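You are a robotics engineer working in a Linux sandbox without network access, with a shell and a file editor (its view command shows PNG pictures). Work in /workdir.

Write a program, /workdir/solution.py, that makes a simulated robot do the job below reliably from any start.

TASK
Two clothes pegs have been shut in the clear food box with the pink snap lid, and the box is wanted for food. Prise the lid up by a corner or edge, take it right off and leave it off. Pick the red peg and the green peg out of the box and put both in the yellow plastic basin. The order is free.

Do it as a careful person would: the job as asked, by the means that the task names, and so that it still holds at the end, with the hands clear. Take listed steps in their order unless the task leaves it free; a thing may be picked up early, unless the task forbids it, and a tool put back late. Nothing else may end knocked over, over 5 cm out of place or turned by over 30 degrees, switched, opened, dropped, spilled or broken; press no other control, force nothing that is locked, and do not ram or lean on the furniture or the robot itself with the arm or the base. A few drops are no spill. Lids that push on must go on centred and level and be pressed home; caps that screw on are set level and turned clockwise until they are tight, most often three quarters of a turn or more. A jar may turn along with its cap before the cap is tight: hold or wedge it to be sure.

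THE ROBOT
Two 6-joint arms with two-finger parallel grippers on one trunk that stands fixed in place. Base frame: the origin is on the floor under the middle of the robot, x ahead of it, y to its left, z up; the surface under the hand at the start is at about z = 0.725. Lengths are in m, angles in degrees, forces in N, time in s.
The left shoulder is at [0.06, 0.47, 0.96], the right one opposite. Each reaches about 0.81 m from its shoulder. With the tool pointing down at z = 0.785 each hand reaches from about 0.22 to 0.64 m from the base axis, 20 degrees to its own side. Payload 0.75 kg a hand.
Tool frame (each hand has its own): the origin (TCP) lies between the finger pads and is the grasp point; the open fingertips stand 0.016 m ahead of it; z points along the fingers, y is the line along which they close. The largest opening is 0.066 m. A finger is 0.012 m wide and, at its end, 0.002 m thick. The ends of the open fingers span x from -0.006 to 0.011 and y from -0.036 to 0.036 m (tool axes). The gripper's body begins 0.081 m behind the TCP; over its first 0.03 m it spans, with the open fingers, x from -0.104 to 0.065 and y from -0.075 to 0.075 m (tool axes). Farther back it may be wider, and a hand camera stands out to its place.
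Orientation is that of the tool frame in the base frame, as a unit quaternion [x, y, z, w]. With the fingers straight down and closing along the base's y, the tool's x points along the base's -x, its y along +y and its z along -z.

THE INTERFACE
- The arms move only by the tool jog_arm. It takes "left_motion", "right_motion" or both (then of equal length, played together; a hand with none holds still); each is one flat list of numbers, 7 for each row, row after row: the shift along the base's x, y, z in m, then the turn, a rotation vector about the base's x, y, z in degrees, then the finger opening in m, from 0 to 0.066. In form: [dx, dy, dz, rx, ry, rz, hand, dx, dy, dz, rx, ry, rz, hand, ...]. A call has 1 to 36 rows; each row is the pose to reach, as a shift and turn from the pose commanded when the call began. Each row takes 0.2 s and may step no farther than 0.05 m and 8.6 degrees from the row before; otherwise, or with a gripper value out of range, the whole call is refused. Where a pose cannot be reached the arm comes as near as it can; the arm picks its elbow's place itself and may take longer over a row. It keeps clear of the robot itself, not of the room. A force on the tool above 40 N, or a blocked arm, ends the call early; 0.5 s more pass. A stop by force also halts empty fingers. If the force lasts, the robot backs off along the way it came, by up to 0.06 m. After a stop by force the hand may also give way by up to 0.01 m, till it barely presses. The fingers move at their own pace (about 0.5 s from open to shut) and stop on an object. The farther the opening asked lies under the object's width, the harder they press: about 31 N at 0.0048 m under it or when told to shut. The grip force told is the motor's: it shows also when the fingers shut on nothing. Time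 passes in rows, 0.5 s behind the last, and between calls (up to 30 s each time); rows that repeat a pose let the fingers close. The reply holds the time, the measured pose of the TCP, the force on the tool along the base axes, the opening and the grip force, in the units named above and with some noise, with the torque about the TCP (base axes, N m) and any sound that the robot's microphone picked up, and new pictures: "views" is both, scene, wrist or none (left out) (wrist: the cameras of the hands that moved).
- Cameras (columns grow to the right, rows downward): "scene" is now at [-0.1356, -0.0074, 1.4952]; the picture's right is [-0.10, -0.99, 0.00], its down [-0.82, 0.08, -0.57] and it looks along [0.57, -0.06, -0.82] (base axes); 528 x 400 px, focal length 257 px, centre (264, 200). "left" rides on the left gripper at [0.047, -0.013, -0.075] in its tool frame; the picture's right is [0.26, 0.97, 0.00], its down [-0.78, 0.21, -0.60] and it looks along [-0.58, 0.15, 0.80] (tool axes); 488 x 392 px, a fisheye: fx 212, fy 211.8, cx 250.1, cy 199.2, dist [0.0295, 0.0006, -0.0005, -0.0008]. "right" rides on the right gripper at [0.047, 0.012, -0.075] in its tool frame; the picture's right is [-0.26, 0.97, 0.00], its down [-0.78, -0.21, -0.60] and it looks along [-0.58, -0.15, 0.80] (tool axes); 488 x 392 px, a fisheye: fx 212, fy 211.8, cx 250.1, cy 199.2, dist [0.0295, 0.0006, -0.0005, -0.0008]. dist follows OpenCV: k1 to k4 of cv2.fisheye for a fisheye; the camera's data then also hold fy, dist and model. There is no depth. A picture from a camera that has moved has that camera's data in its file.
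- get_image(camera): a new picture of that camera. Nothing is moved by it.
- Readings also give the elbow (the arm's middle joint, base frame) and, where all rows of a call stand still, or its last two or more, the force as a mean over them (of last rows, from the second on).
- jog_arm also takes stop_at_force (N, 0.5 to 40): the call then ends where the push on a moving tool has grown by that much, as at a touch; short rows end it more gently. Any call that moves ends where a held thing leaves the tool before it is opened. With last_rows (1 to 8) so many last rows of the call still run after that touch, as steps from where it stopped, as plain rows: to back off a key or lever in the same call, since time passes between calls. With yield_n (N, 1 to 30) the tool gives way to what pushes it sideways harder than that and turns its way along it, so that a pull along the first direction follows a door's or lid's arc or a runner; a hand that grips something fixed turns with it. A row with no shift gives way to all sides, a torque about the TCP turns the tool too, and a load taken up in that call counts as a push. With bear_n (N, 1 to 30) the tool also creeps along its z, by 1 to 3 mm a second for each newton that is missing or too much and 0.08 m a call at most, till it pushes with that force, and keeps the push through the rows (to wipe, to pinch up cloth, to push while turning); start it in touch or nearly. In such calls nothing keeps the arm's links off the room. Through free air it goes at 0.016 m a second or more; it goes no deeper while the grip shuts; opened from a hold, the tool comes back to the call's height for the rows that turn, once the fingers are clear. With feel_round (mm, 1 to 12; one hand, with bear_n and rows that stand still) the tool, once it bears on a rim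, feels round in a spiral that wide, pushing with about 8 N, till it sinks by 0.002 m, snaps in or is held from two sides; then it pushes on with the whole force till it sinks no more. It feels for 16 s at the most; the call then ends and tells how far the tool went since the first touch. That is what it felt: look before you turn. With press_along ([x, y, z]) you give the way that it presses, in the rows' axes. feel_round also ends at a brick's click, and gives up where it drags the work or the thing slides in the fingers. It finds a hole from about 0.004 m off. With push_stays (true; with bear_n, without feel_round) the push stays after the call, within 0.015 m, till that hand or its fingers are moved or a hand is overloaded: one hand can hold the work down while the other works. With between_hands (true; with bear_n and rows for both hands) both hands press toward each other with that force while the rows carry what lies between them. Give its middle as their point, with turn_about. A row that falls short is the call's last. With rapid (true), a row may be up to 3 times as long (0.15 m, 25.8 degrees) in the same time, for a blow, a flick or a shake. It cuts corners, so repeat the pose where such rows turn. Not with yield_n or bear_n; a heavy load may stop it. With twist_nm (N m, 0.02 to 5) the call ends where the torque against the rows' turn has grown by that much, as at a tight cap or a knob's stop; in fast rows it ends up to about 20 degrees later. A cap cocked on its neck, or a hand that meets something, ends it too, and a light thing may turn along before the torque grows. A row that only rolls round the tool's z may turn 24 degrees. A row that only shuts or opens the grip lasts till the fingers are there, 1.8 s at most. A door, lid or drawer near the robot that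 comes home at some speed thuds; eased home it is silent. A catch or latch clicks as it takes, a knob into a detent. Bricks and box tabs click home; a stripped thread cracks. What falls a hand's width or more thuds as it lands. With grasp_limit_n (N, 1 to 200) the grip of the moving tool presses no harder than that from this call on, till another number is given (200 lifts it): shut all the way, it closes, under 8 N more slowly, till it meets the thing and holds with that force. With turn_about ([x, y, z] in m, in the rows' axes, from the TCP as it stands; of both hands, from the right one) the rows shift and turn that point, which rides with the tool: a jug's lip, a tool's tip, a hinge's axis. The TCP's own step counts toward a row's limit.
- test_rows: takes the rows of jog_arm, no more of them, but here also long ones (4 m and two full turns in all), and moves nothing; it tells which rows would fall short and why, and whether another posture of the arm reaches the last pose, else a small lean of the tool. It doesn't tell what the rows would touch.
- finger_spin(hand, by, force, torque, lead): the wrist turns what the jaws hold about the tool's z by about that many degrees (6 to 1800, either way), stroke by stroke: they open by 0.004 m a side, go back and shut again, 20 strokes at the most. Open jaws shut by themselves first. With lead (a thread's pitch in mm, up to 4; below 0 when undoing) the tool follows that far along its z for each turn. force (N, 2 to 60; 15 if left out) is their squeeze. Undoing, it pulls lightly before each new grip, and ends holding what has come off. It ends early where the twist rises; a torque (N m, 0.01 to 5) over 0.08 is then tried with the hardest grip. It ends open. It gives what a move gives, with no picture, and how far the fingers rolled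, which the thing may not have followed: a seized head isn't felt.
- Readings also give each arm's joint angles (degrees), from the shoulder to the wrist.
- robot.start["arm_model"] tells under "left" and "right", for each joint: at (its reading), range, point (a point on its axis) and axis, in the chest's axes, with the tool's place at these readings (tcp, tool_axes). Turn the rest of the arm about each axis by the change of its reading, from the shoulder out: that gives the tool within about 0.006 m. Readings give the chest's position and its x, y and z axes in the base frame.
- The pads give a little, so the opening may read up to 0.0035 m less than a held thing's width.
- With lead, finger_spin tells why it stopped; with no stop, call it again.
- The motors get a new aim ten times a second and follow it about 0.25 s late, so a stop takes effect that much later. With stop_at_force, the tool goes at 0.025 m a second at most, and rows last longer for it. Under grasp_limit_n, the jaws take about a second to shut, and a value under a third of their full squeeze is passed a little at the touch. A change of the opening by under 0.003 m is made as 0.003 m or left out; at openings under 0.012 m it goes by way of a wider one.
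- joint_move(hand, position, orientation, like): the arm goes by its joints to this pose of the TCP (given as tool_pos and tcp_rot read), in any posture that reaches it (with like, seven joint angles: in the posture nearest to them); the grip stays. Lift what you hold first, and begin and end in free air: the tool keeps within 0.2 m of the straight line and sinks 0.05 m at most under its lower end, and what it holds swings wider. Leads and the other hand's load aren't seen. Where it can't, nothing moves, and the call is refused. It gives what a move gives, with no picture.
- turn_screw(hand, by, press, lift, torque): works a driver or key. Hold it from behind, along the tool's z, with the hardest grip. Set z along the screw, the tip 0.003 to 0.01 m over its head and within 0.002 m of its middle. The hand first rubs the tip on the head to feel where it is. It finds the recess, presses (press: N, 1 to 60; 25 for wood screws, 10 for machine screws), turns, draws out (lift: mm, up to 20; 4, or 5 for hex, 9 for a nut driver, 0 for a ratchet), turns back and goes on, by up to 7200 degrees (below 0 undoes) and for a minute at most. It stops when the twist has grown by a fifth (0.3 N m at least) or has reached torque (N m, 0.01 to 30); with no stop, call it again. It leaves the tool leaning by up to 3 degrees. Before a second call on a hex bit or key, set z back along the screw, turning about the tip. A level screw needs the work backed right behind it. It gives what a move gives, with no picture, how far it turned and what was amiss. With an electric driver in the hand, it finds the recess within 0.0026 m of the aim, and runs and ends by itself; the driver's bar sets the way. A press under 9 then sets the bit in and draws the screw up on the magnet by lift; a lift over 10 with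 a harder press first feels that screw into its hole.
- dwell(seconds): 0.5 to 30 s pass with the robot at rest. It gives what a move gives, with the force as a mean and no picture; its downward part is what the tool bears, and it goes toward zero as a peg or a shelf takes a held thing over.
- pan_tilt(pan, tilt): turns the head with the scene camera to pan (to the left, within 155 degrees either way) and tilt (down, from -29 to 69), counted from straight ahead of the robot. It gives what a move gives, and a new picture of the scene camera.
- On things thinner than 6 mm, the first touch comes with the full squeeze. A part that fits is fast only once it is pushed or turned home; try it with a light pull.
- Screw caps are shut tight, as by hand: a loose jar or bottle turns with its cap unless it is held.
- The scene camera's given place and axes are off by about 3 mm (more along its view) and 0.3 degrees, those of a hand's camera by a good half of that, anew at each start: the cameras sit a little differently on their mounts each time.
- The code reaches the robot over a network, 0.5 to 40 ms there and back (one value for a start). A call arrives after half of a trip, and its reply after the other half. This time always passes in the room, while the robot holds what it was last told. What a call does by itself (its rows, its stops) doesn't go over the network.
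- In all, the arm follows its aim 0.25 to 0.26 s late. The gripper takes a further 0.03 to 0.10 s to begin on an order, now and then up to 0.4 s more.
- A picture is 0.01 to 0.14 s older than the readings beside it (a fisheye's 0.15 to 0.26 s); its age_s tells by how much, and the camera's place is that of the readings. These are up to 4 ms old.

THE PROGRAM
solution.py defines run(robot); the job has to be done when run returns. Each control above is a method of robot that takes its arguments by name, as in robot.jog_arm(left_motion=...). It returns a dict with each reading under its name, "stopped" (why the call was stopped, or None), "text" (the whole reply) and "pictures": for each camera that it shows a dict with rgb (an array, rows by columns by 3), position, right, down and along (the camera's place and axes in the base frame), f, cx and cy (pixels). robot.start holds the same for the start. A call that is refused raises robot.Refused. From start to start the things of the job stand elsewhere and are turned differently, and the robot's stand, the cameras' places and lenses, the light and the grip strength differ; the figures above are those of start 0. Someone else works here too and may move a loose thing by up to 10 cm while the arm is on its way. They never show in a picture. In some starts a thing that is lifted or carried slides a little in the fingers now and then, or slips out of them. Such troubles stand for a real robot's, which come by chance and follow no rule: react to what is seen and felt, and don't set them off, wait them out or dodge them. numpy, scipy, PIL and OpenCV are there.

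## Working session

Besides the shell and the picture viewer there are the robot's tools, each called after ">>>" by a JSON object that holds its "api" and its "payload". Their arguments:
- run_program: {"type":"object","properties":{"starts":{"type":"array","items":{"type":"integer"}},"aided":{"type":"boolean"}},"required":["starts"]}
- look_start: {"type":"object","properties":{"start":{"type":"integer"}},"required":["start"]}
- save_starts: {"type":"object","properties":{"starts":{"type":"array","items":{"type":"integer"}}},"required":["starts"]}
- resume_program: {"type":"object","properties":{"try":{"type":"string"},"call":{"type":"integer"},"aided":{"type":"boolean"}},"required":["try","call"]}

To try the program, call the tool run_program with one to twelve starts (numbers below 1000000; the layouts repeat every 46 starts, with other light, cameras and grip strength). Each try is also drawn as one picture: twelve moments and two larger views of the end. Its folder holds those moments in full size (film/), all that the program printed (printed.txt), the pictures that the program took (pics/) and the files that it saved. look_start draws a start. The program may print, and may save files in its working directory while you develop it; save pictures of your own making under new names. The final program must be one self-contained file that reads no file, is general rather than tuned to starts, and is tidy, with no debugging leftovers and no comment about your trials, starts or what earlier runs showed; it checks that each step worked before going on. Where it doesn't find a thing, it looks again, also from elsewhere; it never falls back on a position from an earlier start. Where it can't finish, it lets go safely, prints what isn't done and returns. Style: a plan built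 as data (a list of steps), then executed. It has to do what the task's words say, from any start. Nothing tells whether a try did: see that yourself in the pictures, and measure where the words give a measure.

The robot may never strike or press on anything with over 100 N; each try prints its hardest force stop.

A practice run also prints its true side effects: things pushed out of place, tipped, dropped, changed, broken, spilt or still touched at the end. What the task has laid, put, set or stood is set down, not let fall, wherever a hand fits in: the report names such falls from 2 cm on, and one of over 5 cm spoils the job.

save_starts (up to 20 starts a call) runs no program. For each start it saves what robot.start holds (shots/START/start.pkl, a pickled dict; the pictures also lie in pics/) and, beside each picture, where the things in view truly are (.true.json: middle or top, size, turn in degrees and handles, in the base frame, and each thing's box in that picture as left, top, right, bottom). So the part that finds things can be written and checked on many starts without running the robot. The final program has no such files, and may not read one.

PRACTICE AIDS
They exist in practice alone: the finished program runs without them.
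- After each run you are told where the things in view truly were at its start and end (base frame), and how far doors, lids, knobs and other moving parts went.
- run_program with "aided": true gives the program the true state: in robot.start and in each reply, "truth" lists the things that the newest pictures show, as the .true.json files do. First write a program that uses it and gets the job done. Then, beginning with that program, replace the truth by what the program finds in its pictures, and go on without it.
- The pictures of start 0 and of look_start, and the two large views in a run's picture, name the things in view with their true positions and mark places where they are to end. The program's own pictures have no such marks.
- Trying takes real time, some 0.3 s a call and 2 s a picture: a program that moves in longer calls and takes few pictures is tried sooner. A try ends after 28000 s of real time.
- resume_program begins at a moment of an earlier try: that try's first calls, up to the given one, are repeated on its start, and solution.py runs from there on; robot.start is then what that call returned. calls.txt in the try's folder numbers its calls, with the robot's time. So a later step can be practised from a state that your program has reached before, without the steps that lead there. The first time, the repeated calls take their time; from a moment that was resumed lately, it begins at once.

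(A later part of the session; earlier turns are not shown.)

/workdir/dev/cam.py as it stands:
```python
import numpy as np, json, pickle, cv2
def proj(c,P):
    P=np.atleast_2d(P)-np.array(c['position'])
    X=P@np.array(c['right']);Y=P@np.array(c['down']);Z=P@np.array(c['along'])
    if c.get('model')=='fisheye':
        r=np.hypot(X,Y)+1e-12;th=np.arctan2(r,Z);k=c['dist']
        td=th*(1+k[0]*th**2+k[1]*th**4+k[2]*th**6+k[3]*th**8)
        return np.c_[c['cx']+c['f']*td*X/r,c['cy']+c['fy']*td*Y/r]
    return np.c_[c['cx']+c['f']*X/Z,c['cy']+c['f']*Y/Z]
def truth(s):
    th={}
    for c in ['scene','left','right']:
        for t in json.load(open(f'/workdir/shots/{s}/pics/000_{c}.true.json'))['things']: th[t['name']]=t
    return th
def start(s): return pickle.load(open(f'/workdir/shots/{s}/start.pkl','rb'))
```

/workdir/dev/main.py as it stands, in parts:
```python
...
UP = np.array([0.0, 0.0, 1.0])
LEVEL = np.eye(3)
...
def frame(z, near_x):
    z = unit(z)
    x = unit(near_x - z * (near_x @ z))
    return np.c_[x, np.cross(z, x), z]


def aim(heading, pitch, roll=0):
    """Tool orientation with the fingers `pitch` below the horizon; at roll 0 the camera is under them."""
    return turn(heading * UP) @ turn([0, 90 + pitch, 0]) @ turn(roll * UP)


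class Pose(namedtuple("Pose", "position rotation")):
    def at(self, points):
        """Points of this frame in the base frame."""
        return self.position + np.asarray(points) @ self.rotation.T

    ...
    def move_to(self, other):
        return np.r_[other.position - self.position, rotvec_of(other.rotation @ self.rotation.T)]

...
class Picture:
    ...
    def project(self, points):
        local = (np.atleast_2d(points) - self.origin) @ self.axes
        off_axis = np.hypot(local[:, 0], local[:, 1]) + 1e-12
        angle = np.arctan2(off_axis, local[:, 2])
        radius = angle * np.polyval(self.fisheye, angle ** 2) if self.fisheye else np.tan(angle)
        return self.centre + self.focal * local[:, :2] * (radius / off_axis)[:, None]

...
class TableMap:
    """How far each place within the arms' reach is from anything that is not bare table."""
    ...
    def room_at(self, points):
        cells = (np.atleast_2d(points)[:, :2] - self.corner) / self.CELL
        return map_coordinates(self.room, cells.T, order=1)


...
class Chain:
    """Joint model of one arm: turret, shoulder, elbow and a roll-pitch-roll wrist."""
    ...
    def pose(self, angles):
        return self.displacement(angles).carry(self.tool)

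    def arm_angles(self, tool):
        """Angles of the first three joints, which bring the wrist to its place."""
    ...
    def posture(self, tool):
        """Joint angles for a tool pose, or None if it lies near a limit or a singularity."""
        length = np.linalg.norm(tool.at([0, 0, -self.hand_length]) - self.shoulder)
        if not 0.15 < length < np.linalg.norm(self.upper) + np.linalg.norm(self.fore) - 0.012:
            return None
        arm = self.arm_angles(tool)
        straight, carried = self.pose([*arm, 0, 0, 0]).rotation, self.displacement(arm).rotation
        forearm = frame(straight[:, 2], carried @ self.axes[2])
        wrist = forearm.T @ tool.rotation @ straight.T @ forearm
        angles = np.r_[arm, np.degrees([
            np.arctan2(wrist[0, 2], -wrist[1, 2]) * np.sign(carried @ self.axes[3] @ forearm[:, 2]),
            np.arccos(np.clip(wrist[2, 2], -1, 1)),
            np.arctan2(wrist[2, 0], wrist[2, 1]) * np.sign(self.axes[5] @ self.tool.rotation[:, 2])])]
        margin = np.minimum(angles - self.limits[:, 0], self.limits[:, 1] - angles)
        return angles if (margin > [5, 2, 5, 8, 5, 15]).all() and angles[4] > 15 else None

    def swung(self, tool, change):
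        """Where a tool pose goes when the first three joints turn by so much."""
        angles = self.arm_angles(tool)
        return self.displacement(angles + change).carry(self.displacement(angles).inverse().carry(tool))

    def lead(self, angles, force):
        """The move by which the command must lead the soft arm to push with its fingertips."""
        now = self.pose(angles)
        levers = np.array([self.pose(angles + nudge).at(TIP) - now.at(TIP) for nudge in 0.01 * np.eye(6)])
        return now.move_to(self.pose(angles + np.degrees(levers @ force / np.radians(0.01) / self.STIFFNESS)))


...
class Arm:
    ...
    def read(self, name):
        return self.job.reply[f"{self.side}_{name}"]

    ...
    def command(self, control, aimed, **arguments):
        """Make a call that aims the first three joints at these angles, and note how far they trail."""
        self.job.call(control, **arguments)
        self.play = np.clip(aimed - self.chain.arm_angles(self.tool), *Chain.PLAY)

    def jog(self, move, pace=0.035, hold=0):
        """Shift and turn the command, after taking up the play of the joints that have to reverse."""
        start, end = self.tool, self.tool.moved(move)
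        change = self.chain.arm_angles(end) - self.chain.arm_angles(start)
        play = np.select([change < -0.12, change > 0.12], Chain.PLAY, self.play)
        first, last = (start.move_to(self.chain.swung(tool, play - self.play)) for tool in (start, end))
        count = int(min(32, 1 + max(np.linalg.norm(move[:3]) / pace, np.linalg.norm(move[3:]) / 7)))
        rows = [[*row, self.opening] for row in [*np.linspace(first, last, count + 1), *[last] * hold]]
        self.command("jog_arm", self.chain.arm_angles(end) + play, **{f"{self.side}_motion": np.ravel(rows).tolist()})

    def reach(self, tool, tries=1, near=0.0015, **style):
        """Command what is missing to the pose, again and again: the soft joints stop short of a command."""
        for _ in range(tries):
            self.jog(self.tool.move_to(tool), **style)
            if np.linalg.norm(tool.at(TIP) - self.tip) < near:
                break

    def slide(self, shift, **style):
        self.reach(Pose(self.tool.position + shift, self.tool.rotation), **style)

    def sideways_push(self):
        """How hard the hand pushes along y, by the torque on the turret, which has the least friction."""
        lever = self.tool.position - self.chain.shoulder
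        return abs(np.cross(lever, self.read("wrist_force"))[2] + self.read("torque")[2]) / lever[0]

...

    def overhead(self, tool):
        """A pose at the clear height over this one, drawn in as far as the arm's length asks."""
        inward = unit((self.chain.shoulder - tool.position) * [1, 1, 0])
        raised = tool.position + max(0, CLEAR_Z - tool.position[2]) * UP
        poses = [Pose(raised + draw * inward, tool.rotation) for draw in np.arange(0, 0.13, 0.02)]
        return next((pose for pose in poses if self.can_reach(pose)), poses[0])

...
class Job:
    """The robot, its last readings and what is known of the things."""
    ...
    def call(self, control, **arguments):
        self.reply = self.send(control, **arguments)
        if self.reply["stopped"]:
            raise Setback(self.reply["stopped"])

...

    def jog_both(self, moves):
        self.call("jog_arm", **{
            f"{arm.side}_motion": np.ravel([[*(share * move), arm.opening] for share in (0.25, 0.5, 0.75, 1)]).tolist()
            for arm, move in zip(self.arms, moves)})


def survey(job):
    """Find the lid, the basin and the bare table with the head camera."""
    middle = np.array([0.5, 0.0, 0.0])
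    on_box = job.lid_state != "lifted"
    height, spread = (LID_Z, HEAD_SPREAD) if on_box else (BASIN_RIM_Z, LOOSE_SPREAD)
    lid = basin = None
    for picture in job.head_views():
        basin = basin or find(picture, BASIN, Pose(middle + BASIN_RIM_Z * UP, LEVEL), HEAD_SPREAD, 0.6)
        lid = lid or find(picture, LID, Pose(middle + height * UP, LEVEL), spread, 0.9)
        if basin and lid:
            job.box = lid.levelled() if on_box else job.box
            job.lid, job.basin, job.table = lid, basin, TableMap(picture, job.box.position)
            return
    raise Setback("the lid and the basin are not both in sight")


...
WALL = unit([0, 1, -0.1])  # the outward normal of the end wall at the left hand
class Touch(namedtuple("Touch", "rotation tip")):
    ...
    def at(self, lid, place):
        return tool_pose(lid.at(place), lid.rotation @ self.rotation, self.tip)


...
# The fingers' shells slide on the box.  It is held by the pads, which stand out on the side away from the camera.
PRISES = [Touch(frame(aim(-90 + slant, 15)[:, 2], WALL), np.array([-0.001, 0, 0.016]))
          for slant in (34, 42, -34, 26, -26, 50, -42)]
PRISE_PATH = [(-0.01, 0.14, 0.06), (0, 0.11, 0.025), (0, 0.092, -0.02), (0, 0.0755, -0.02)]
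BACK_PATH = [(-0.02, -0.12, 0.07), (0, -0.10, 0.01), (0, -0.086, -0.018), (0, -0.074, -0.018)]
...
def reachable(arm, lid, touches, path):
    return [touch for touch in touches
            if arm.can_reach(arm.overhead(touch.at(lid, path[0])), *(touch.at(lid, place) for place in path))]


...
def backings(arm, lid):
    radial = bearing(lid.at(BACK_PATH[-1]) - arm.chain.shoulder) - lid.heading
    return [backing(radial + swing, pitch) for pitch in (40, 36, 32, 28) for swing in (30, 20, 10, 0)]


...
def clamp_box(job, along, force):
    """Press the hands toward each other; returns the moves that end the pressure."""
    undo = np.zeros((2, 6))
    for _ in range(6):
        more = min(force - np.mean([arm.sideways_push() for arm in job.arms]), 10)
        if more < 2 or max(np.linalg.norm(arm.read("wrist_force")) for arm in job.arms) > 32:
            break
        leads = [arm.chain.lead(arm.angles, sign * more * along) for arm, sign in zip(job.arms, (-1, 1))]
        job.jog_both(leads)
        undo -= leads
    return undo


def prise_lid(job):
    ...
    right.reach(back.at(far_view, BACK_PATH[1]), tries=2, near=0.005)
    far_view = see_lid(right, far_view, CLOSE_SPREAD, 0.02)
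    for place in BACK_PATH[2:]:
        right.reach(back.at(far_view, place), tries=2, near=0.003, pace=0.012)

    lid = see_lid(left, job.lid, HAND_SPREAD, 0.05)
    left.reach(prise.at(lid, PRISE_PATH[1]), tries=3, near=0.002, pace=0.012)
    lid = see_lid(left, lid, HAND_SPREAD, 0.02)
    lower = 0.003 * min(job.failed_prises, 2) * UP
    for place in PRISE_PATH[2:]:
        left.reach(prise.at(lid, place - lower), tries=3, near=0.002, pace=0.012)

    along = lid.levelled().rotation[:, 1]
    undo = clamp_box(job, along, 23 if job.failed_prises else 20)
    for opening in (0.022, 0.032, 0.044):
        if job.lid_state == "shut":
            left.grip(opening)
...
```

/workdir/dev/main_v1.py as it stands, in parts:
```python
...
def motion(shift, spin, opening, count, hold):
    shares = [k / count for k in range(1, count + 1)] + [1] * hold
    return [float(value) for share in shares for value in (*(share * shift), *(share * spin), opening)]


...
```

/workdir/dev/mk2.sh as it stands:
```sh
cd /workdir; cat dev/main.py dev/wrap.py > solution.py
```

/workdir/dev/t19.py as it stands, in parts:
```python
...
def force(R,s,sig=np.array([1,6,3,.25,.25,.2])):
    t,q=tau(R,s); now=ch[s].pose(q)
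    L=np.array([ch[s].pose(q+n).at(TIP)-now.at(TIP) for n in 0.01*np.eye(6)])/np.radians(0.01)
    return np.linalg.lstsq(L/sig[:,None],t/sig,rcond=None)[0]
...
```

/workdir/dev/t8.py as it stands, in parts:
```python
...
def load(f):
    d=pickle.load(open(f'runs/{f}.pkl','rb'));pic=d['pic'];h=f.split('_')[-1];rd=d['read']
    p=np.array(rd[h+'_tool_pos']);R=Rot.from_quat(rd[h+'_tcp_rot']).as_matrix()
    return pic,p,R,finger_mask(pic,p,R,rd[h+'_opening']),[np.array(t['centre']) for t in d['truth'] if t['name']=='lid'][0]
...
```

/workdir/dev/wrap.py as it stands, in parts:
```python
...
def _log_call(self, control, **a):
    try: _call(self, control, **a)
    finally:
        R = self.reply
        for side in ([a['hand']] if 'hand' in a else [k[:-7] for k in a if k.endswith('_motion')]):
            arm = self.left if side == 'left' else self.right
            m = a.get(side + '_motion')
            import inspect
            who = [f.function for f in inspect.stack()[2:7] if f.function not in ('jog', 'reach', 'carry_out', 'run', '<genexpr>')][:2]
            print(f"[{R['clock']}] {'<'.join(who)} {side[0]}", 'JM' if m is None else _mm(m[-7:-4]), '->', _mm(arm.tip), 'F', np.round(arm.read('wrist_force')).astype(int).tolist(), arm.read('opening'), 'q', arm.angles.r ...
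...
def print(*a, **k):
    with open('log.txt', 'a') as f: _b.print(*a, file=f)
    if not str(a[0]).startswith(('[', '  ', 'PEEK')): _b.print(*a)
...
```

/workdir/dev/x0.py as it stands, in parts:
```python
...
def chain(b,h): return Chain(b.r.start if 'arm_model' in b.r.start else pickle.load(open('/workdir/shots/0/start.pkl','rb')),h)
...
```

```bash
cd /workdir && sed -i 's/self.reply = self.send/self.reply = self.send/' dev/main.py && grep -n "passed its limit" runs/042_start36/log.txt | head -2 | cut -c1-60; awk '/passed its limit/{exit} {print}' runs/042_start36/log.txt | tail -22 | cut -c1-150; echo ======; grep -B7 "^\[.*passed its limit" runs/042_start3/log.txt | cut -c1-170
```

```text
46:[47.5] prise_lid l [0, -19, -46] -> [416, 371, 807] F [-1
47:prise the lid up: stopped in row 6 (left hand): the force
   FIND #3 lid ([396, 258, 817], [0.7, -1.0, 0.3], 'moved', [-104, 258, 1]) 0.0
[30.4] travel<prise_lid l JM -> [387, 398, 941] F [2, 2, 6] 0.0499 q [-25, 3, 146, 89, 72, 150]  
[31.7] travel<prise_lid l [0, 1, -64] -> [385, 400, 876] F [0, -2, 5] 0.0088 q   
[34.1] travel<prise_lid r JM -> [369, 153, 924] F [-12, -18, 2] 0.066 q [58, 44, 60, 33, 34, -147]  
[35.2] travel<prise_lid r [-1, 2, -22] -> [370, 158, 908] F [4, 4, 5] 0.066 q   
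[36.1] look<see_lid r [0, 0, 0] -> [369, 158, 906] F [1, 0, 5] 0.066 q   
  PIC #4 right box [399, 263, 789] 90 0 | basin [483, -14, 751] -139 0 | lid [399, 263, 816] 90 0 | peg [601, 530, 730] 90 0
   FIND #4 lid ([395, 264, 812], [-0.1, -1.5, 2.0], 'moved', [-1, 6, -5]) 0.0
[37.4] prise_lid r [26, 26, -60] -> [391, 183, 843] F [-17, -22, 3] 0.066 q   
[38.4] look<see_lid r [0, 0, 0] -> [392, 184, 842] F [-16, -23, 4] 0.066 q   
  PIC #5 right box [399, 263, 789] 90 0 | basin [483, -14, 751] -139 0 | lid [399, 263, 816] 90 0 | peg [601, 530, 730] 90 0
   FIND #5 lid ([394, 264, 811], [-0.4, -1.5, 2.0], 'moved', [-1, 0, -1]) 0.0
[39.8] prise_lid r [-3, 18, -25] -> [392, 199, 817] F [-17, -28, 6] 0.066 q   
[40.8] prise_lid r [-1, 12, -1] -> [392, 205, 816] F [-19, -27, 5] 0.066 q   
[41.7] prise_lid r [-1, 6, 2] -> [391, 207, 817] F [-18, -27, 6] 0.066 q   
[42.7] look<see_lid l [0, 0, 0] -> [385, 400, 875] F [0, 2, 2] 0.0088 q   
  PIC #6 left box [399, 263, 789] 90 0 | peg [390, 258, 769] 90 0 | basin [483, -14, 751] -139 0 | peg [415, 277, 769] 90 0 | lid [399, 263, 816] 90 0
   FIND #6 lid ([415, 272, 820], [-0.3, -1.3, 2.3], 'moved', [19, 14, 3]) 0.1
[44.3] prise_lid l [29, -16, -32] -> [413, 385, 843] F [-6, -1, 9] 0.0088 q   
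[45.3] look<see_lid l [0, 0, 0] -> [414, 385, 842] F [-8, -1, 10] 0.0088 q   
  PIC #7 left box [399, 263, 789] 90 0 | peg [390, 258, 769] 90 0 | basin [483, -14, 751] -139 0 | peg [415, 277, 769] 90 0 | lid [399, 263, 816] 90 0
   FIND #7 lid ([413, 272, 819], [-0.0, -1.1, 1.9], 'moved', [-2, 0, -2]) 0.0
======
[206.6] pick_peg<move_peg l [-9, 9, 101] -> [477, 37, 830] F [19, -20, -3] 0.0125 q   
[207.7] pick_peg<move_peg l [2, -2, 19] -> [477, 36, 845] F [-1, 1, -8] 0.0125 q   
[210.1] carry<put_on_table l [-162, -88, -2] -> [321, -51, 870] F [-13, 28, -3] 0.0125 q   
[211.0] carry<put_on_table l [-4, 1, -10] -> [317, -51, 863] F [2, -4, 4] 0.0125 q   
[213.3] set_down<put_on_table l [0, 3, -110] -> [315, -49, 755] F [1, -5, 5] 0.0125 q   
[215.3] sink<set_down l [1, -1, -34] -> [314, -49, 723] F [-11, 24, 12] 0.0125 q   
[216.5] sink<set_down l [2, -1, -10] -> [317, -54, 723] F [-10, 19, 20] 0.0125 q   
[217.2] grip<set_down l [0, 0, 0] -> [318, -53, 726] F [-10, 20, 3] 0.0187 q   stopped in row 1 (left hand): the force on the tool passed its limit at 40 N (the readings 
--
[236.4] pick_peg<move_peg r [4, 7, 20] -> [315, -51, 747] F [-3, -4, -8] 0.0269 q   
[237.3] look<pick_peg r [0, 0, 0] -> [316, -50, 748] F [-2, -3, -8] 0.0269 q   
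  PIC #24 right box [486, 40, 789] 90 0 | peg [307, -48, 730] 83 0 | basin [523, -236, 751] 70 0 | lid [374, 264, 730] 88 0
   FIND #24 red peg ([309, -48, 728], [-1.7, 0.7, -6.2], 'moved', [0, 2, 0]) 0.3
   FIND #24 green peg None 0.0
[238.7] pick_peg<move_peg r [-3, -4, -16] -> [316, -50, 749] F [-10, -15, 3] 0.0269 q   
[241.1] sink<pick_peg r [0, 1, -31] -> [315, -50, 725] F [-9, -12, 16] 0.0269 q   
[241.9] grip<pick_peg r [0, 0, 0] -> [316, -50, 725] F [-1, 0, -2] 0.0194 q   stopped in row 1 (right hand): the force on the tool passed its limit at 40 N (the readings 
```

View /workdir/runs/042_start36/film.png

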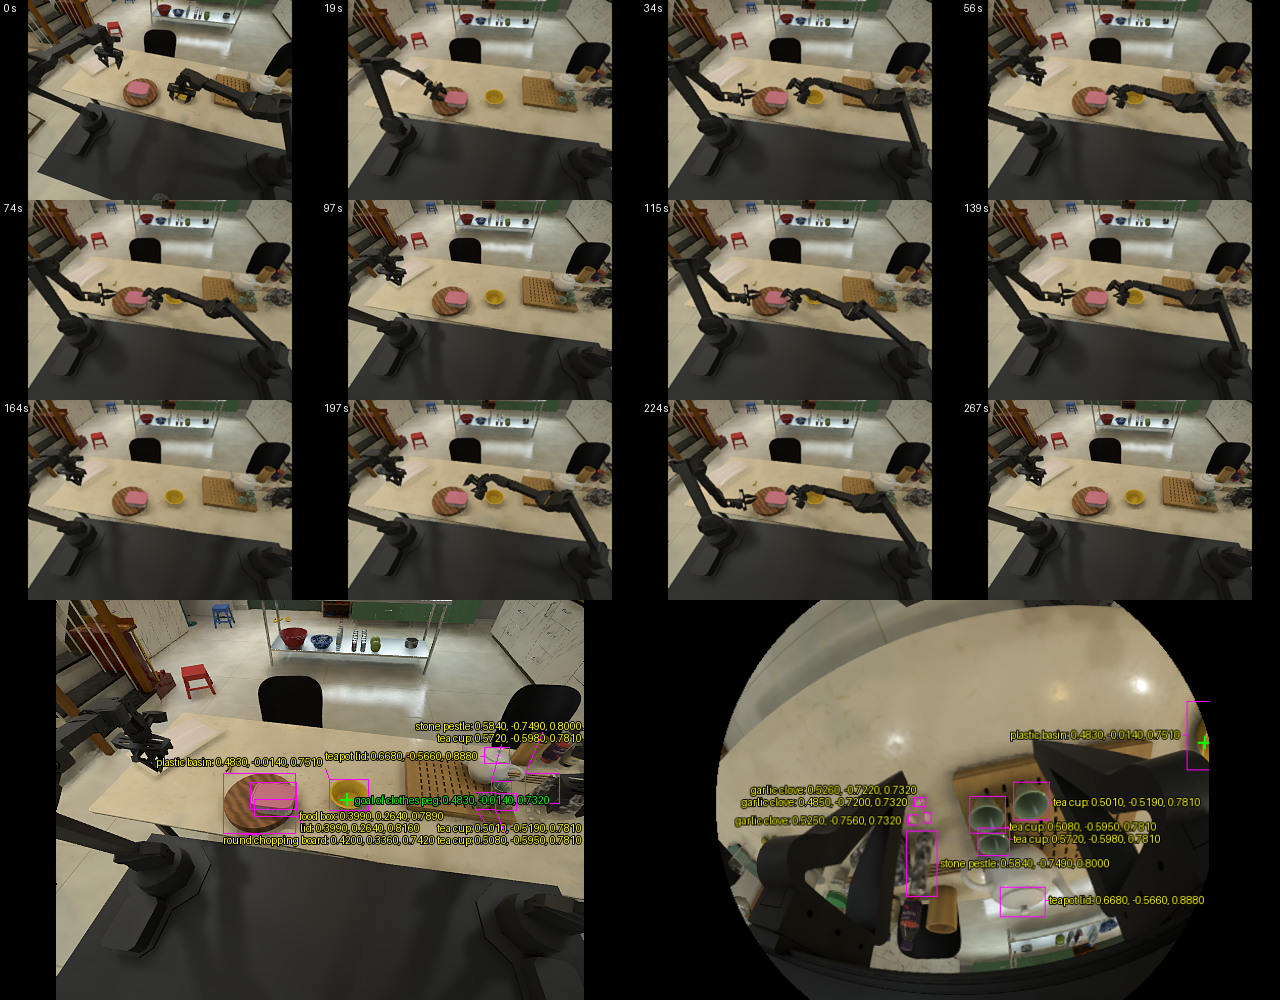

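```bash
cd /workdir && cat > dev/t24.py <<'EOF'
import pickle,glob,numpy as np,sys,collections
sys.path.insert(0,'dev')
from main import *
S=pickle.load(open('dev/S.pkl','rb')); c=S[0][1]
print(np.linalg.norm(c.upper),np.linalg.norm(c.fore),c.hand_length)
B=collections.defaultdict(list)
for f in glob.glob('runs/0[234]*/p[0-9]*.pkl'):
    d=pickle.load(open(f,'rb')); r=d.get('read') or {}
    if d.get('name') not in('left','right') or 'right_joint angles' not in r: continue
    s=d['name']
    if s=='left' and int(f[5:8]) not in (20,42): continue
    B[int(r[s+'_joint angles'][3]//8*8)].append(np.linalg.norm(r[s+'_wrist_force']))
for k in sorted(B)[:9]:
    p=c.pose([40,20,k+4,0,40,0]); L=np.linalg.norm(p.at([0,0,-c.hand_length])-c.shoulder)
    print(k+4,round(np.linalg.norm(c.upper)+np.linalg.norm(c.fore)-L,3),len(B[k]),np.round(np.sort(B[k])[::-1][:5]))
EOF
python3 dev/t24.py; python3 -c "
import pickle;r=pickle.load(open('/workdir/runs/042_start36/p05.pkl','rb'))['read'];print(r['right_joint angles'],r['right_wrist_force'],r['right_torque'])"; grep "passed its limit" runs/0[0-3]*/log.txt | grep " r " | cut -c1-120 | head -5
```

```text
0.30581041822367533 0.2999886564741727 0.19970986455513495
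12 0.0 2 [7. 3.]
36 0.014 2 [28.  5.]
44 0.025 11 [30. 30. 29. 29. 29.]
52 0.038 2 [7. 6.]
60 0.054 18 [24. 21. 21. 20. 20.]
68 0.073 9 [18.  9.  8.  7.  7.]
76 0.094 15 [17. 14. 12. 12.  8.]
84 0.118 17 [22. 18. 18. 17. 17.]
92 0.144 17 [21. 16. 16. 16. 15.]
[57.8, 59.8, 0.0, 45.6, 36.8, 33.0, -152.2] [-16.2, -23.4, 3.8] [0.25, -0.13, -0.21]
runs/034_start1/log.txt:[22.6] prise_lid<<module> r [-13, -19, -76] -> [411, 126, 823] F [-6, -12, 0] 0.0 q   stopped in
```

```bash
cd /workdir && python3 - <<'EOF'
s=open('dev/main.py').read()
def rep(a,b):
    global s
    assert s.count(a)==1,a
    s=s.replace(a,b)
rep("np.linalg.norm(self.fore) - 0.012:","np.linalg.norm(self.fore) - 0.02:")
rep("for pitch in (40, 36, 32, 28) for swing","for pitch in (36, 32, 28, 24) for swing")
rep("frame(aim(-90 + slant, 15)[:, 2], WALL)","frame(aim(-90 + slant, 24)[:, 2], WALL)")
rep("(0, 0.11, 0.025), (0, 0.092, -0.02), (0, 0.0755, -0.02)]","(0, 0.11, 0.02), (0, 0.092, -0.021), (0, 0.0755, -0.021)]")
rep("lower = 0.003 * min(job.failed_prises, 2) * UP","lower = 0.002 * min(job.failed_prises, 2) * UP")
rep(s[s.index("    def sideways_push(self):"):s.index("    def overhead(self, tool):")],'''    def relax(self):
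        """Aim the joints at where they are, so that their friction no longer shows in the force."""
        tool, slack = self.tool, Chain.PLAY.mean(axis=0)
        self.play_rows([tool.move_to(self.chain.swung(tool, slack - self.play))] * 2, self.chain.arm_angles(tool) + slack)

    def sink(self, tool):
        """Lower the hand to a pose and on till it touches down, then take its weight off; tells whether it did."""
        pressed = 0
        for overrun in np.arange(0.005, 0.04, 0.007):
            goal = Pose(tool.position - overrun * UP, tool.rotation)
            self.reach(goal, pace=0.006)
            short = self.tool.position[2] - goal.position[2]
            pressed += max(short, 0)
            if short > 0.004:
                self.slide(pressed * UP)
                return True
        return False

''')
rep('''        rows = [[*row, self.opening] for row in [*np.linspace(first, last, count + 1), *[last] * hold]]
        self.command("jog_arm", self.chain.arm_angles(end) + play, **{f"{self.side}_motion": np.ravel(rows).tolist()})
''','''        self.play_rows([*np.linspace(first, last, count + 1), *[last] * hold], self.chain.arm_angles(end) + play)
''')
rep('''    def jog(self, move,''','''    def motion(self, moves):
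        return {f"{self.side}_motion": np.ravel([[*move, self.opening] for move in moves]).tolist()}

    def play_rows(self, moves, aimed):
        self.command("jog_arm", aimed, **self.motion(moves))

    def jog(self, move,''')
rep(s[s.index("    def jog_both(self, moves):"):s.index("def survey(job):")],'''    def jog_both(self, moves):
        left, right = (arm.motion(np.outer([0.25, 0.5, 0.75, 1], move)) for arm, move in zip(self.arms, moves))
        self.call("jog_arm", **left, **right)

    def squeeze(self):
        """The level force between the hands, on the left one, by the torques on the turrets, which rub least."""
        levers = [arm.tool.position - arm.chain.shoulder for arm in self.arms]
        torques = [sign * (np.cross(lever, arm.read("wrist_force"))[2] + arm.read("torque")[2])
                   for arm, lever, sign in zip(self.arms, levers, (1, -1))]
        return np.r_[np.linalg.solve([(-lever[1], lever[0]) for lever in levers], torques), 0]


''')
rep('''    undo = np.zeros((2, 6))
    for _ in range(6):
        more = min(force - np.mean([arm.sideways_push() for arm in job.arms]), 10)
        if more < 2 or max(np.linalg.norm(arm.read("wrist_force")) for arm in job.arms) > 32:
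            break
        leads = [arm.chain.lead(arm.angles, sign * more * along) for arm, sign in zip(job.arms, (-1, 1))]
''','''    undo = np.zeros((2, 6))
    job.right.relax()
    for _ in range(7):
        spare = 35 - max(np.linalg.norm(arm.read("wrist_force")) for arm in job.arms)
        more = min(force - job.squeeze() @ along, spare, 10)
        if more < 2:
            break
        leads = [arm.chain.lead(arm.angles, sign * more * along) for arm, sign in zip(job.arms, (-1, 1))]
''')
open('dev/main.py','w').write(s)
w=open('dev/wrap.py').read()
if '_clamp' not in w:
    w+='''
_clamp = clamp_box
def clamp_box(job, along, force):
    undo = _clamp(job, along, force)
    print('  CLAMP', job.squeeze().round(0), [np.round(a.read('wrist_force')).tolist() for a in job.arms])
    return undo
'''
    w=w.replace("('jog', 'reach',","('jog', 'play_rows', 'command', 'reach',").replace("inspect.stack()[2:7]","inspect.stack()[1:9]")
open('dev/wrap.py','w').write(w)
EOF
sh dev/mk2.sh; cat > dev/t25.py <<'EOF'
import sys,time,numpy as np,cv2
sys.path.insert(0,'dev')
from main import *
from cam import truth,start
class R: Refused=RuntimeError
ims=[];out=[]
for s in range(46):
    r=R(); r.start=start(s); T=truth(s); job=Job(r)
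    pic=Picture(r.start['pictures']['scene'],job.gains['scene'])
    tl=Pose(np.array(T['lid']['centre']),LEVEL)
    job.box=job.lid=tl; job.table=TableMap(pic,tl.position)
    for d in np.arange(0,0.15,0.004):
        lid=Pose(tl.position-[0,d,0],LEVEL)
        if reachable(job.right,lid,backings(job.right,lid),BACK_PATH): break
    pr=[k for k,t in enumerate(PRISES) if reachable(job.left,lid,[t],PRISE_PATH)]
    if d or pr[:1]!=[0]: out.append(f'{s}: d{d:.3f} {pr}')
    if s in (1,3,9,14,24,37):
        points = job.table.points[::2, ::2].reshape(-1, 3)
        stretch = np.max([np.linalg.norm((points - o.chain.shoulder)[:, :2], axis=1) for o in job.arms], axis=0)
        crowding = np.maximum(0.07 - job.table.room_at(points), 0)+np.maximum(0.2 - np.linalg.norm((points - job.box.position)[:, :2], axis=1), 0)
        spot=points[np.argmin(np.maximum(stretch, 0.58) + 0.05 * stretch + 3 * crowding)]
        im=r.start['pictures']['scene']['rgb'].copy()
        for p in pic.project(job.table.points[(job.table.room>0)&(job.table.room<0.006)]): cv2.circle(im,tuple(np.clip(p,-999,999).round().astype(int).tolist()),0,(0,0,255),-1)
        cv2.circle(im,tuple(pic.project(spot)[0].round().astype(int).tolist()),3,(255,0,0),-1); ims.append(im[90:290,60:460]); print(s,spot,job.table.room_at(spot))
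print('; '.join(out))
cv2.imwrite('dev/o.png',np.vstack([np.hstack(ims[:3]),np.hstack(ims[3:])])[...,::-1])
EOF
python3 dev/t25.py
```

```text
1 [ 0.3   -0.09   0.725] [0.06264982]
3 [ 0.31  -0.05   0.725] [0.07]
9 [ 0.35  -0.1    0.725] [0.06264982]
14 [ 0.35  -0.02   0.725] [0.07]
24 [ 0.31  -0.05   0.725] [0.075]
37 [ 0.29  -0.02   0.725] [0.05522681]
0: d0.000 [2, 4]; 1: d0.000 [1, 2, 4, 6]; 2: d0.000 [1, 2, 4, 6]; 3: d0.000 [1, 2, 4]; 4: d0.000 [2, 4, 6]; 5: d0.000 [4, 5]; 6: d0.000 [2, 4, 5, 6]; 7: d0.000 [1, 2, 4, 6]; 8: d0.024 [2, 4, 5, 6]; 9: d0.000 [1, 2, 4, 6]; 10: d0.000 [1, 4, 5]; 11: d0.000 [2, 4, 5, 6]; 12: d0.000 [2, 4, 5, 6]; 13: d0.000 [2, 4, 6]; 14: d0.000 [1, 4, 5]; 15: d0.000 [1, 2, 4, 5, 6]; 16: d0.000 [1, 2, 4, 6]; 17: d0.000 [5]; 18: d0.000 [1, 5]; 19: d0.000 [2, 4, 5, 6]; 20: d0.000 [1, 2, 4]; 21: d0.000 [2, 4, 5]; 22: d0.000 [1, 2, 4, 6]; 23: d0.000 [5]; 24: d0.000 [1, 2, 4, 6]; 26: d0.000 [1, 2, 4, 6]; 27: d0.000 [1, 2, 4, 5, 6]; 28: d0.000 [2, 4, 5, 6]; 29: d0.000 [1, 2, 4]; 30: d0.000 [2, 4, 6]; 31: d0.000 [2, 4, 5, 6]; 32: d0.000 [2, 4, 5, 6]; 33: d0.000 [1, 2, 4, 6]; 34: d0.060 [2, 4, 5, 6]; 35: d0.000 [1, 2, 4]; 36: d0.068 [2, 4, 5, 6]; 37: d0.000 [1, 2, 4, 6]; 38: d0.004 [2, 4, 5, 6]; 39: d0.000 [1, 2, 4, 5, 6]; 40: d0.000 [1, 2, 4]; 41: d0.000 [1, 2, 4]; 42: d0.000 [1, 2, 4, 5, 6]; 43: d0.000 [1, 4]; 45: d0.000 [2, 4, 5, 6]
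```

View /workdir/dev/o.png

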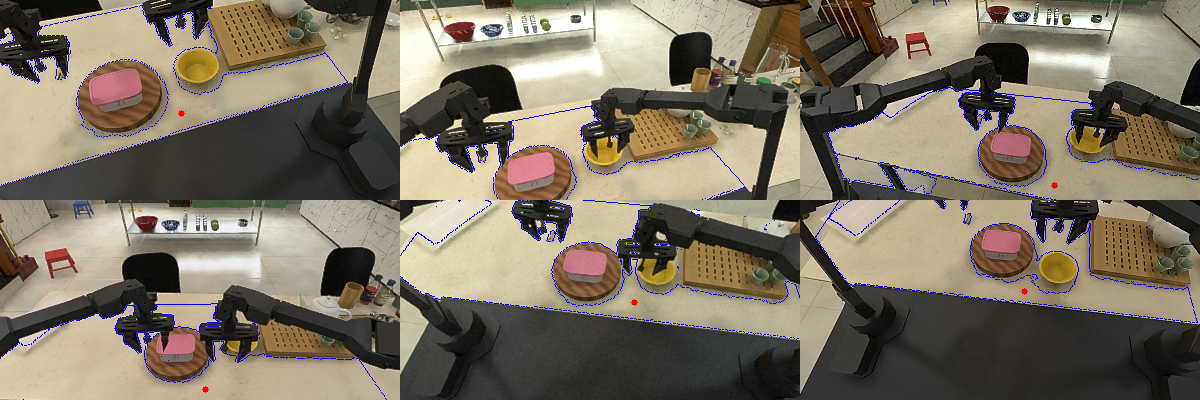

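>>> {"api": "run_program", "payload": {"starts": [0,1,5,17,36], "aided": true}}

```text
start 0: the program ran to its end; ended at 367 s after 286 calls; force stops 0; side effects: none; picture: runs/043_start0/film.png
truly, at the start (base frame, m): food box middle [0.45, 0.02, 0.789], turned 90.0 degrees; plastic basin middle [0.364, -0.228, 0.751], turned -159.0 degrees; lid middle [0.45, 0.02, 0.816], turned 90.0 degrees; round chopping board middle [0.47, 0.02, 0.742], turned 90.0 degrees; clothes peg middle [0.651, 0.214, 0.73], turned 90.0 degrees; clothes peg jaw middle [0.651, 0.225, 0.73], turned to -0.0 degrees (shut 0.0, open 26.0)
truly, at the end (base frame, m): food box middle [0.466, 0.062, 0.789], turned 97.0 degrees; clothes peg middle [0.463, 0.065, 0.769], turned 103.0 degrees; plastic basin middle [0.364, -0.228, 0.751], turned -159.0 degrees; clothes peg middle [0.477, 0.091, 0.769], turned 103.0 degrees; tea cup middle [0.552, -0.719, 0.781], turned 90.0 degrees; tea cup middle [0.558, -0.795, 0.781], turned 90.0 degrees; tea tray middle [0.665, -0.65, 0.742], turned 87.0 degrees; tea cup middle [0.623, -0.798, 0.781], turned 90.0 degrees
truly, parts that move: clothes peg jaw turns from 0 (shut) to 26 (open) degrees: -0 at the start, -0 to -0 on the way, -0 at the end; clothes peg jaw turns from 0 (shut) to 26 (open) degrees: -0 at the start, -0 to -0 on the way, -0 at the end; clothes peg jaw turns from 0 (shut) to 26 (open) degrees: -0 at the start, -0 to -0 on the way, -0 at the end; clothes peg jaw turns from 0 (shut) to 26 (open) degrees: -0 at the start, -0 to -0 on the way, -0 at the end; clothes peg jaw turns from 0 (shut) to 26 (open) degrees: -0 at the start, -0 to -0 on the way, -0 at the end; clothes peg jaw turns from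 0 (shut) to 26 (open) degrees: -0 at the start, -0 to -0 on the way, -0 at the end; clothes peg jaw turns from 0 (shut) to 26 (open) degrees: -0 at the start, -0 to -0 on the way, -0 at the end; clothes peg jaw turns from 0 (shut) to 26 (open) degrees: -0 at the start, -0 to -0 on the way, -0 at the end
prise the lid up: the lid did not pop
prise the lid up: the lid did not pop
prise the lid up: the lid did not pop
prise the lid up: the lid did not pop
prise the lid up: the lid did not pop
prise the lid up: the lid did not pop
prise the lid up: the lid did not pop
Not done: prise the lid up; push the box back; take the lid off; put the green peg in the basin; put the red peg in the basin; check the basin; clear the hands

start 1: the program ran to its end; ended at 363 s after 280 calls; force stops 0; side effects: none; picture: runs/043_start1/film.png
truly, at the start (base frame, m): food box middle [0.408, 0.1, 0.789], turned 90.0 degrees; plastic basin middle [0.443, -0.183, 0.751], turned 169.0 degrees; lid middle [0.408, 0.1, 0.816], turned 90.0 degrees; round chopping board middle [0.428, 0.1, 0.742], turned 90.0 degrees; clothes peg middle [0.609, 0.294, 0.73], turned 90.0 degrees; clothes peg jaw middle [0.609, 0.305, 0.73], turned to -0.0 degrees (shut 0.0, open 26.0)
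truly, at the end (base frame, m): food box middle [0.422, 0.102, 0.789], turned 88.0 degrees; clothes peg middle [0.437, -0.201, 0.734], turned 85.0 degrees; plastic basin middle [0.443, -0.183, 0.751], turned 168.0 degrees; clothes peg middle [0.443, -0.173, 0.734], turned 86.0 degrees; tea cup middle [0.451, -0.569, 0.781], turned 90.0 degrees; tea cup middle [0.458, -0.645, 0.781], turned 90.0 degrees; tea cup middle [0.522, -0.648, 0.781], turned 90.0 degrees; teapot lid middle [0.618, -0.616, 0.888], turned -120.0 degrees; garlic clove middle [0.435, -0.77, 0.732], turned 111.0 degrees; tea tray middle [0.565, -0.5, 0.742], turned 87.0 degrees; teapot middle [0.619, -0.613, 0.818], turned -120.0 degrees; lid middle [0.347, 0.331, 0.73], turned 85.0 degrees; garlic clove middle [0.476, -0.772, 0.732], turned 161.0 degrees; garlic clove middle [0.434, -0.804, 0.732], turned 136.0 degrees; stone pestle middle [0.534, -0.799, 0.8], turned 90.0 degrees; garlic clove middle [0.475, -0.806, 0.732], turned -174.0 degrees
truly, parts that move: clothes peg jaw turns from 0 (shut) to 26 (open) degrees: -0 at the start, -0 to -0 on the way, -0 at the end; clothes peg jaw turns from 0 (shut) to 26 (open) degrees: -0 at the start, -0 to -0 on the way, -0 at the end; clothes peg jaw turns from 0 (shut) to 26 (open) degrees: -0 at the start, -0 to -0 on the way, -0 at the end; clothes peg jaw turns from 0 (shut) to 26 (open) degrees: -0 at the start, -0 to -0 on the way, -0 at the end; clothes peg jaw turns from 0 (shut) to 26 (open) degrees: -0 at the start, -0 to -0 on the way, -0 at the end; clothes peg jaw turns from 0 (shut) to 26 (open) degrees: -0 at the start, -0 to -0 on the way, -0 at the end; clothes peg jaw turns from 0 (shut) to 26 (open) degrees: -0 at the start, -0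 to -0 on the way, -0 at the end; clothes peg jaw turns from 0 (shut) to 26 (open) degrees: -0 at the start, -0 to -0 on the way, -0 at the end
prise the lid up: the lid did not pop
prise the lid up: the lid did not pop
Done: the lid is off and both pegs are in the basin.

start 5: the program ran to its end; ended at 379 s after 293 calls; force stops 0; side effects: none; picture: runs/043_start5/film.png
truly, at the start (base frame, m): food box middle [0.526, 0.15, 0.789], turned 90.0 degrees; plastic basin middle [0.464, -0.134, 0.751], turned -150.0 degrees; lid middle [0.526, 0.15, 0.816], turned 90.0 degrees; round chopping board middle [0.546, 0.15, 0.742], turned 90.0 degrees
truly, at the end (base frame, m): food box middle [0.558, 0.18, 0.789], turned 94.0 degrees; clothes peg middle [0.557, 0.185, 0.769], turned 81.0 degrees; plastic basin middle [0.464, -0.134, 0.751], turned -150.0 degrees; clothes peg middle [0.562, 0.222, 0.769], turned 83.0 degrees; tea cup middle [0.458, -0.595, 0.781], turned 90.0 degrees; tea cup middle [0.451, -0.519, 0.781], turned 90.0 degrees; tea cup middle [0.522, -0.598, 0.781], turned 90.0 degrees; teapot lid middle [0.618, -0.566, 0.888], turned -120.0 degrees; garlic clove middle [0.435, -0.72, 0.732], turned 111.0 degrees; garlic clove middle [0.476, -0.722, 0.732], turned 161.0 degrees; stone pestle middle [0.534, -0.749, 0.8], turned 90.0 degrees; teapot middle [0.619, -0.563, 0.818], turned -120.0 degrees; tea tray middle [0.565, -0.45, 0.742], turned 87.0 degrees; stone mortar middle [0.534, -0.854, 0.767], turned 90.0 degrees
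truly, parts that move: clothes peg jaw turns from 0 (shut) to 26 (open) degrees: -0 at the start, -0 to -0 on the way, -0 at the end; clothes peg jaw turns from 0 (shut) to 26 (open) degrees: -0 at the start, -0 to -0 on the way, -0 at the end; clothes peg jaw turns from 0 (shut) to 26 (open) degrees: -0 at the start, -0 to -0 on the way, -0 at the end; clothes peg jaw turns from 0 (shut) to 26 (open) degrees: -0 at the start, -0 to -0 on the way, -0 at the end; clothes peg jaw turns from 0 (shut) to 26 (open) degrees: -0 at the start, -0 to -0 on the way, -0 at the end; clothes peg jaw turns from 0 (shut) to 26 (open) degrees: -0 at the start, -0 to -0 on the way, -0 at the end; clothes peg jaw turns from 0 (shut) to 26 (open) degrees: -0 at the start, -0 to -0 on the way, -0 at the end; clothes peg jaw turns from 0 (shut) to 26 (open) degrees: -0 at the start, -0 to -0 on the way, -0 at the end
prise the lid up: the lid did not pop
prise the lid up: the lid did not pop
prise the lid up: the lid did not pop
prise the lid up: the lid did not pop
prise the lid up: the lid did not pop
prise the lid up: the lid did not pop
prise the lid up: the lid did not pop
Not done: prise the lid up; push the box back; take the lid off; put the green peg in the basin; put the red peg in the basin; check the basin; clear the hands

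start 17: the program ran to its end; ended at 4 s after 4 calls; force stops 0; side effects: none; picture: runs/043_start17/film.png
truly, at the start (base frame, m): food box middle [0.539, 0.15, 0.789], turned 90.0 degrees; plastic basin middle [0.482, -0.103, 0.751], turned -72.0 degrees; lid middle [0.539, 0.15, 0.816], turned 90.0 degrees; round chopping board middle [0.559, 0.15, 0.742], turned 90.0 degrees
truly, at the end (base frame, m): food box middle [0.539, 0.15, 0.789], turned 90.0 degrees; plastic basin middle [0.482, -0.103, 0.751], turned -72.0 degrees; tea cup middle [0.551, -0.519, 0.781], turned 90.0 degrees; tea cup middle [0.558, -0.595, 0.781], turned 90.0 degrees; garlic clove middle [0.535, -0.72, 0.732], turned 111.0 degrees; tea cup middle [0.622, -0.598, 0.781], turned 90.0 degrees; garlic clove middle [0.534, -0.754, 0.732], turned 136.0 degrees; garlic clove middle [0.576, -0.722, 0.732], turned 161.0 degrees; garlic clove middle [0.575, -0.756, 0.732], turned -174.0 degrees; stone pestle middle [0.634, -0.749, 0.8], turned 90.0 degrees; teapot lid middle [0.718, -0.566, 0.888], turned -120.0 degrees; tea tray middle [0.665, -0.45, 0.742], turned 87.0 degrees; teapot middle [0.719, -0.563, 0.818], turned -120.0 degrees
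find the box and the basin: jog_arm was refused: 0.0661 is not a number from 0 to 0.066
find the box and the basin: jog_arm was refused: 0.0661 is not a number from 0 to 0.066
Not done: find the box and the basin; prise the lid up; push the box back; take the lid off; put the green peg in the basin; put the red peg in the basin; check the basin; clear the hands

start 36: the program ran to its end; ended at 337 s after 262 calls; force stops 4, the hardest at 40 N; side effects: food box tipped; food box on the floor; food box/cap on the floor; food box was pushed out of place; picture: runs/043_start36/film.png
truly, at the start (base frame, m): food box middle [0.4, 0.336, 0.789], turned 90.0 degrees; plastic basin middle [0.483, -0.014, 0.751], turned -139.0 degrees; lid middle [0.4, 0.336, 0.816], turned 90.0 degrees; round chopping board middle [0.42, 0.336, 0.742], turned 90.0 degrees; clothes peg middle [0.601, 0.53, 0.73], turned 90.0 degrees; clothes peg jaw middle [0.601, 0.541, 0.73], turned to -0.0 degrees (shut 0.0, open 26.0)
truly, at the end (base frame, m): food box middle [0.06, 0.323, 0.032], turned 118.0 degrees; clothes peg middle [0.037, 0.286, 0.009], turned 31.0 degrees; plastic basin middle [0.483, -0.014, 0.751], turned -139.0 degrees; clothes peg middle [0.022, 0.362, 0.009], turned -27.0 degrees; tea cup middle [0.501, -0.519, 0.781], turned 90.0 degrees; tea cup middle [0.508, -0.595, 0.781], turned 90.0 degrees; tea cup middle [0.572, -0.598, 0.781], turned 90.0 degrees; garlic clove middle [0.485, -0.72, 0.732], turned 111.0 degrees; round chopping board middle [0.42, 0.336, 0.742], turned 90.0 degrees; garlic clove middle [0.526, -0.722, 0.732], turned 161.0 degrees; teapot lid middle [0.668, -0.566, 0.888], turned -120.0 degrees; stone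 pestle middle [0.584, -0.749, 0.8], turned 90.0 degrees; garlic clove middle [0.525, -0.756, 0.732], turned -174.0 degrees; teapot middle [0.669, -0.563, 0.818], turned -120.0 degrees; tea tray middle [0.615, -0.45, 0.742], turned 87.0 degrees
truly, parts that move: clothes peg jaw turns from 0 (shut) to 26 (open) degrees: -0 at the start, -0 to -0 on the way, -0 at the end; clothes peg jaw turns from 0 (shut) to 26 (open) degrees: -0 at the start, -0 to -0 on the way, -0 at the end; clothes peg jaw turns from 0 (shut) to 26 (open) degrees: -0 at the start, -0 to -0 on the way, -0 at the end; clothes peg jaw turns from 0 (shut) to 26 (open) degrees: -0 at the start, -0 to -0 on the way, -0 at the end; clothes peg jaw turns from 0 (shut) to 26 (open) degrees: -0 at the start, -0 to -0 on the way, -0 at the end; clothes peg jaw turns from 0 (shut) to 26 (open) degrees: -0 at the start, -0 to -0 on the way, -0 at the end; clothes peg jaw turns from 0 (shut) to 26 (open) degrees: -0 at the start, -0 to -0 on the way, -0 at the end; clothes peg jaw turns from 0 (shut) to 26 (open) degrees: -0 at the start, -0 to -0 on the way, -0 at the end
prise the lid up: the lid did not pop
prise the lid up: the lid did not pop
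prise the lid up: the lid did not pop
prise the lid up: stopped in row 4 (right hand): the force on the tool passed its limit at 40 N (the readings are from after the stop); the commanded pose is now the measured one
prise the lid up: stopped in row 3 (right hand): the force on the tool passed its limit at 40 N (the readings are from after the stop); the commanded pose is now the measured one
prise the lid up: stopped in row 4 (right hand): the force on the tool passed its limit at 40 N (the readings are from after the stop); the commanded pose is now the measured one
prise the lid up: stopped in row 4 (right hand): the force on the tool passed its limit at 40 N (the readings are from after the stop); the commanded pose is now the measured one
Not done: prise the lid up; push the box back; take the lid off; put the green peg in the basin; put the red peg in the basin; check the basin; clear the hands
```

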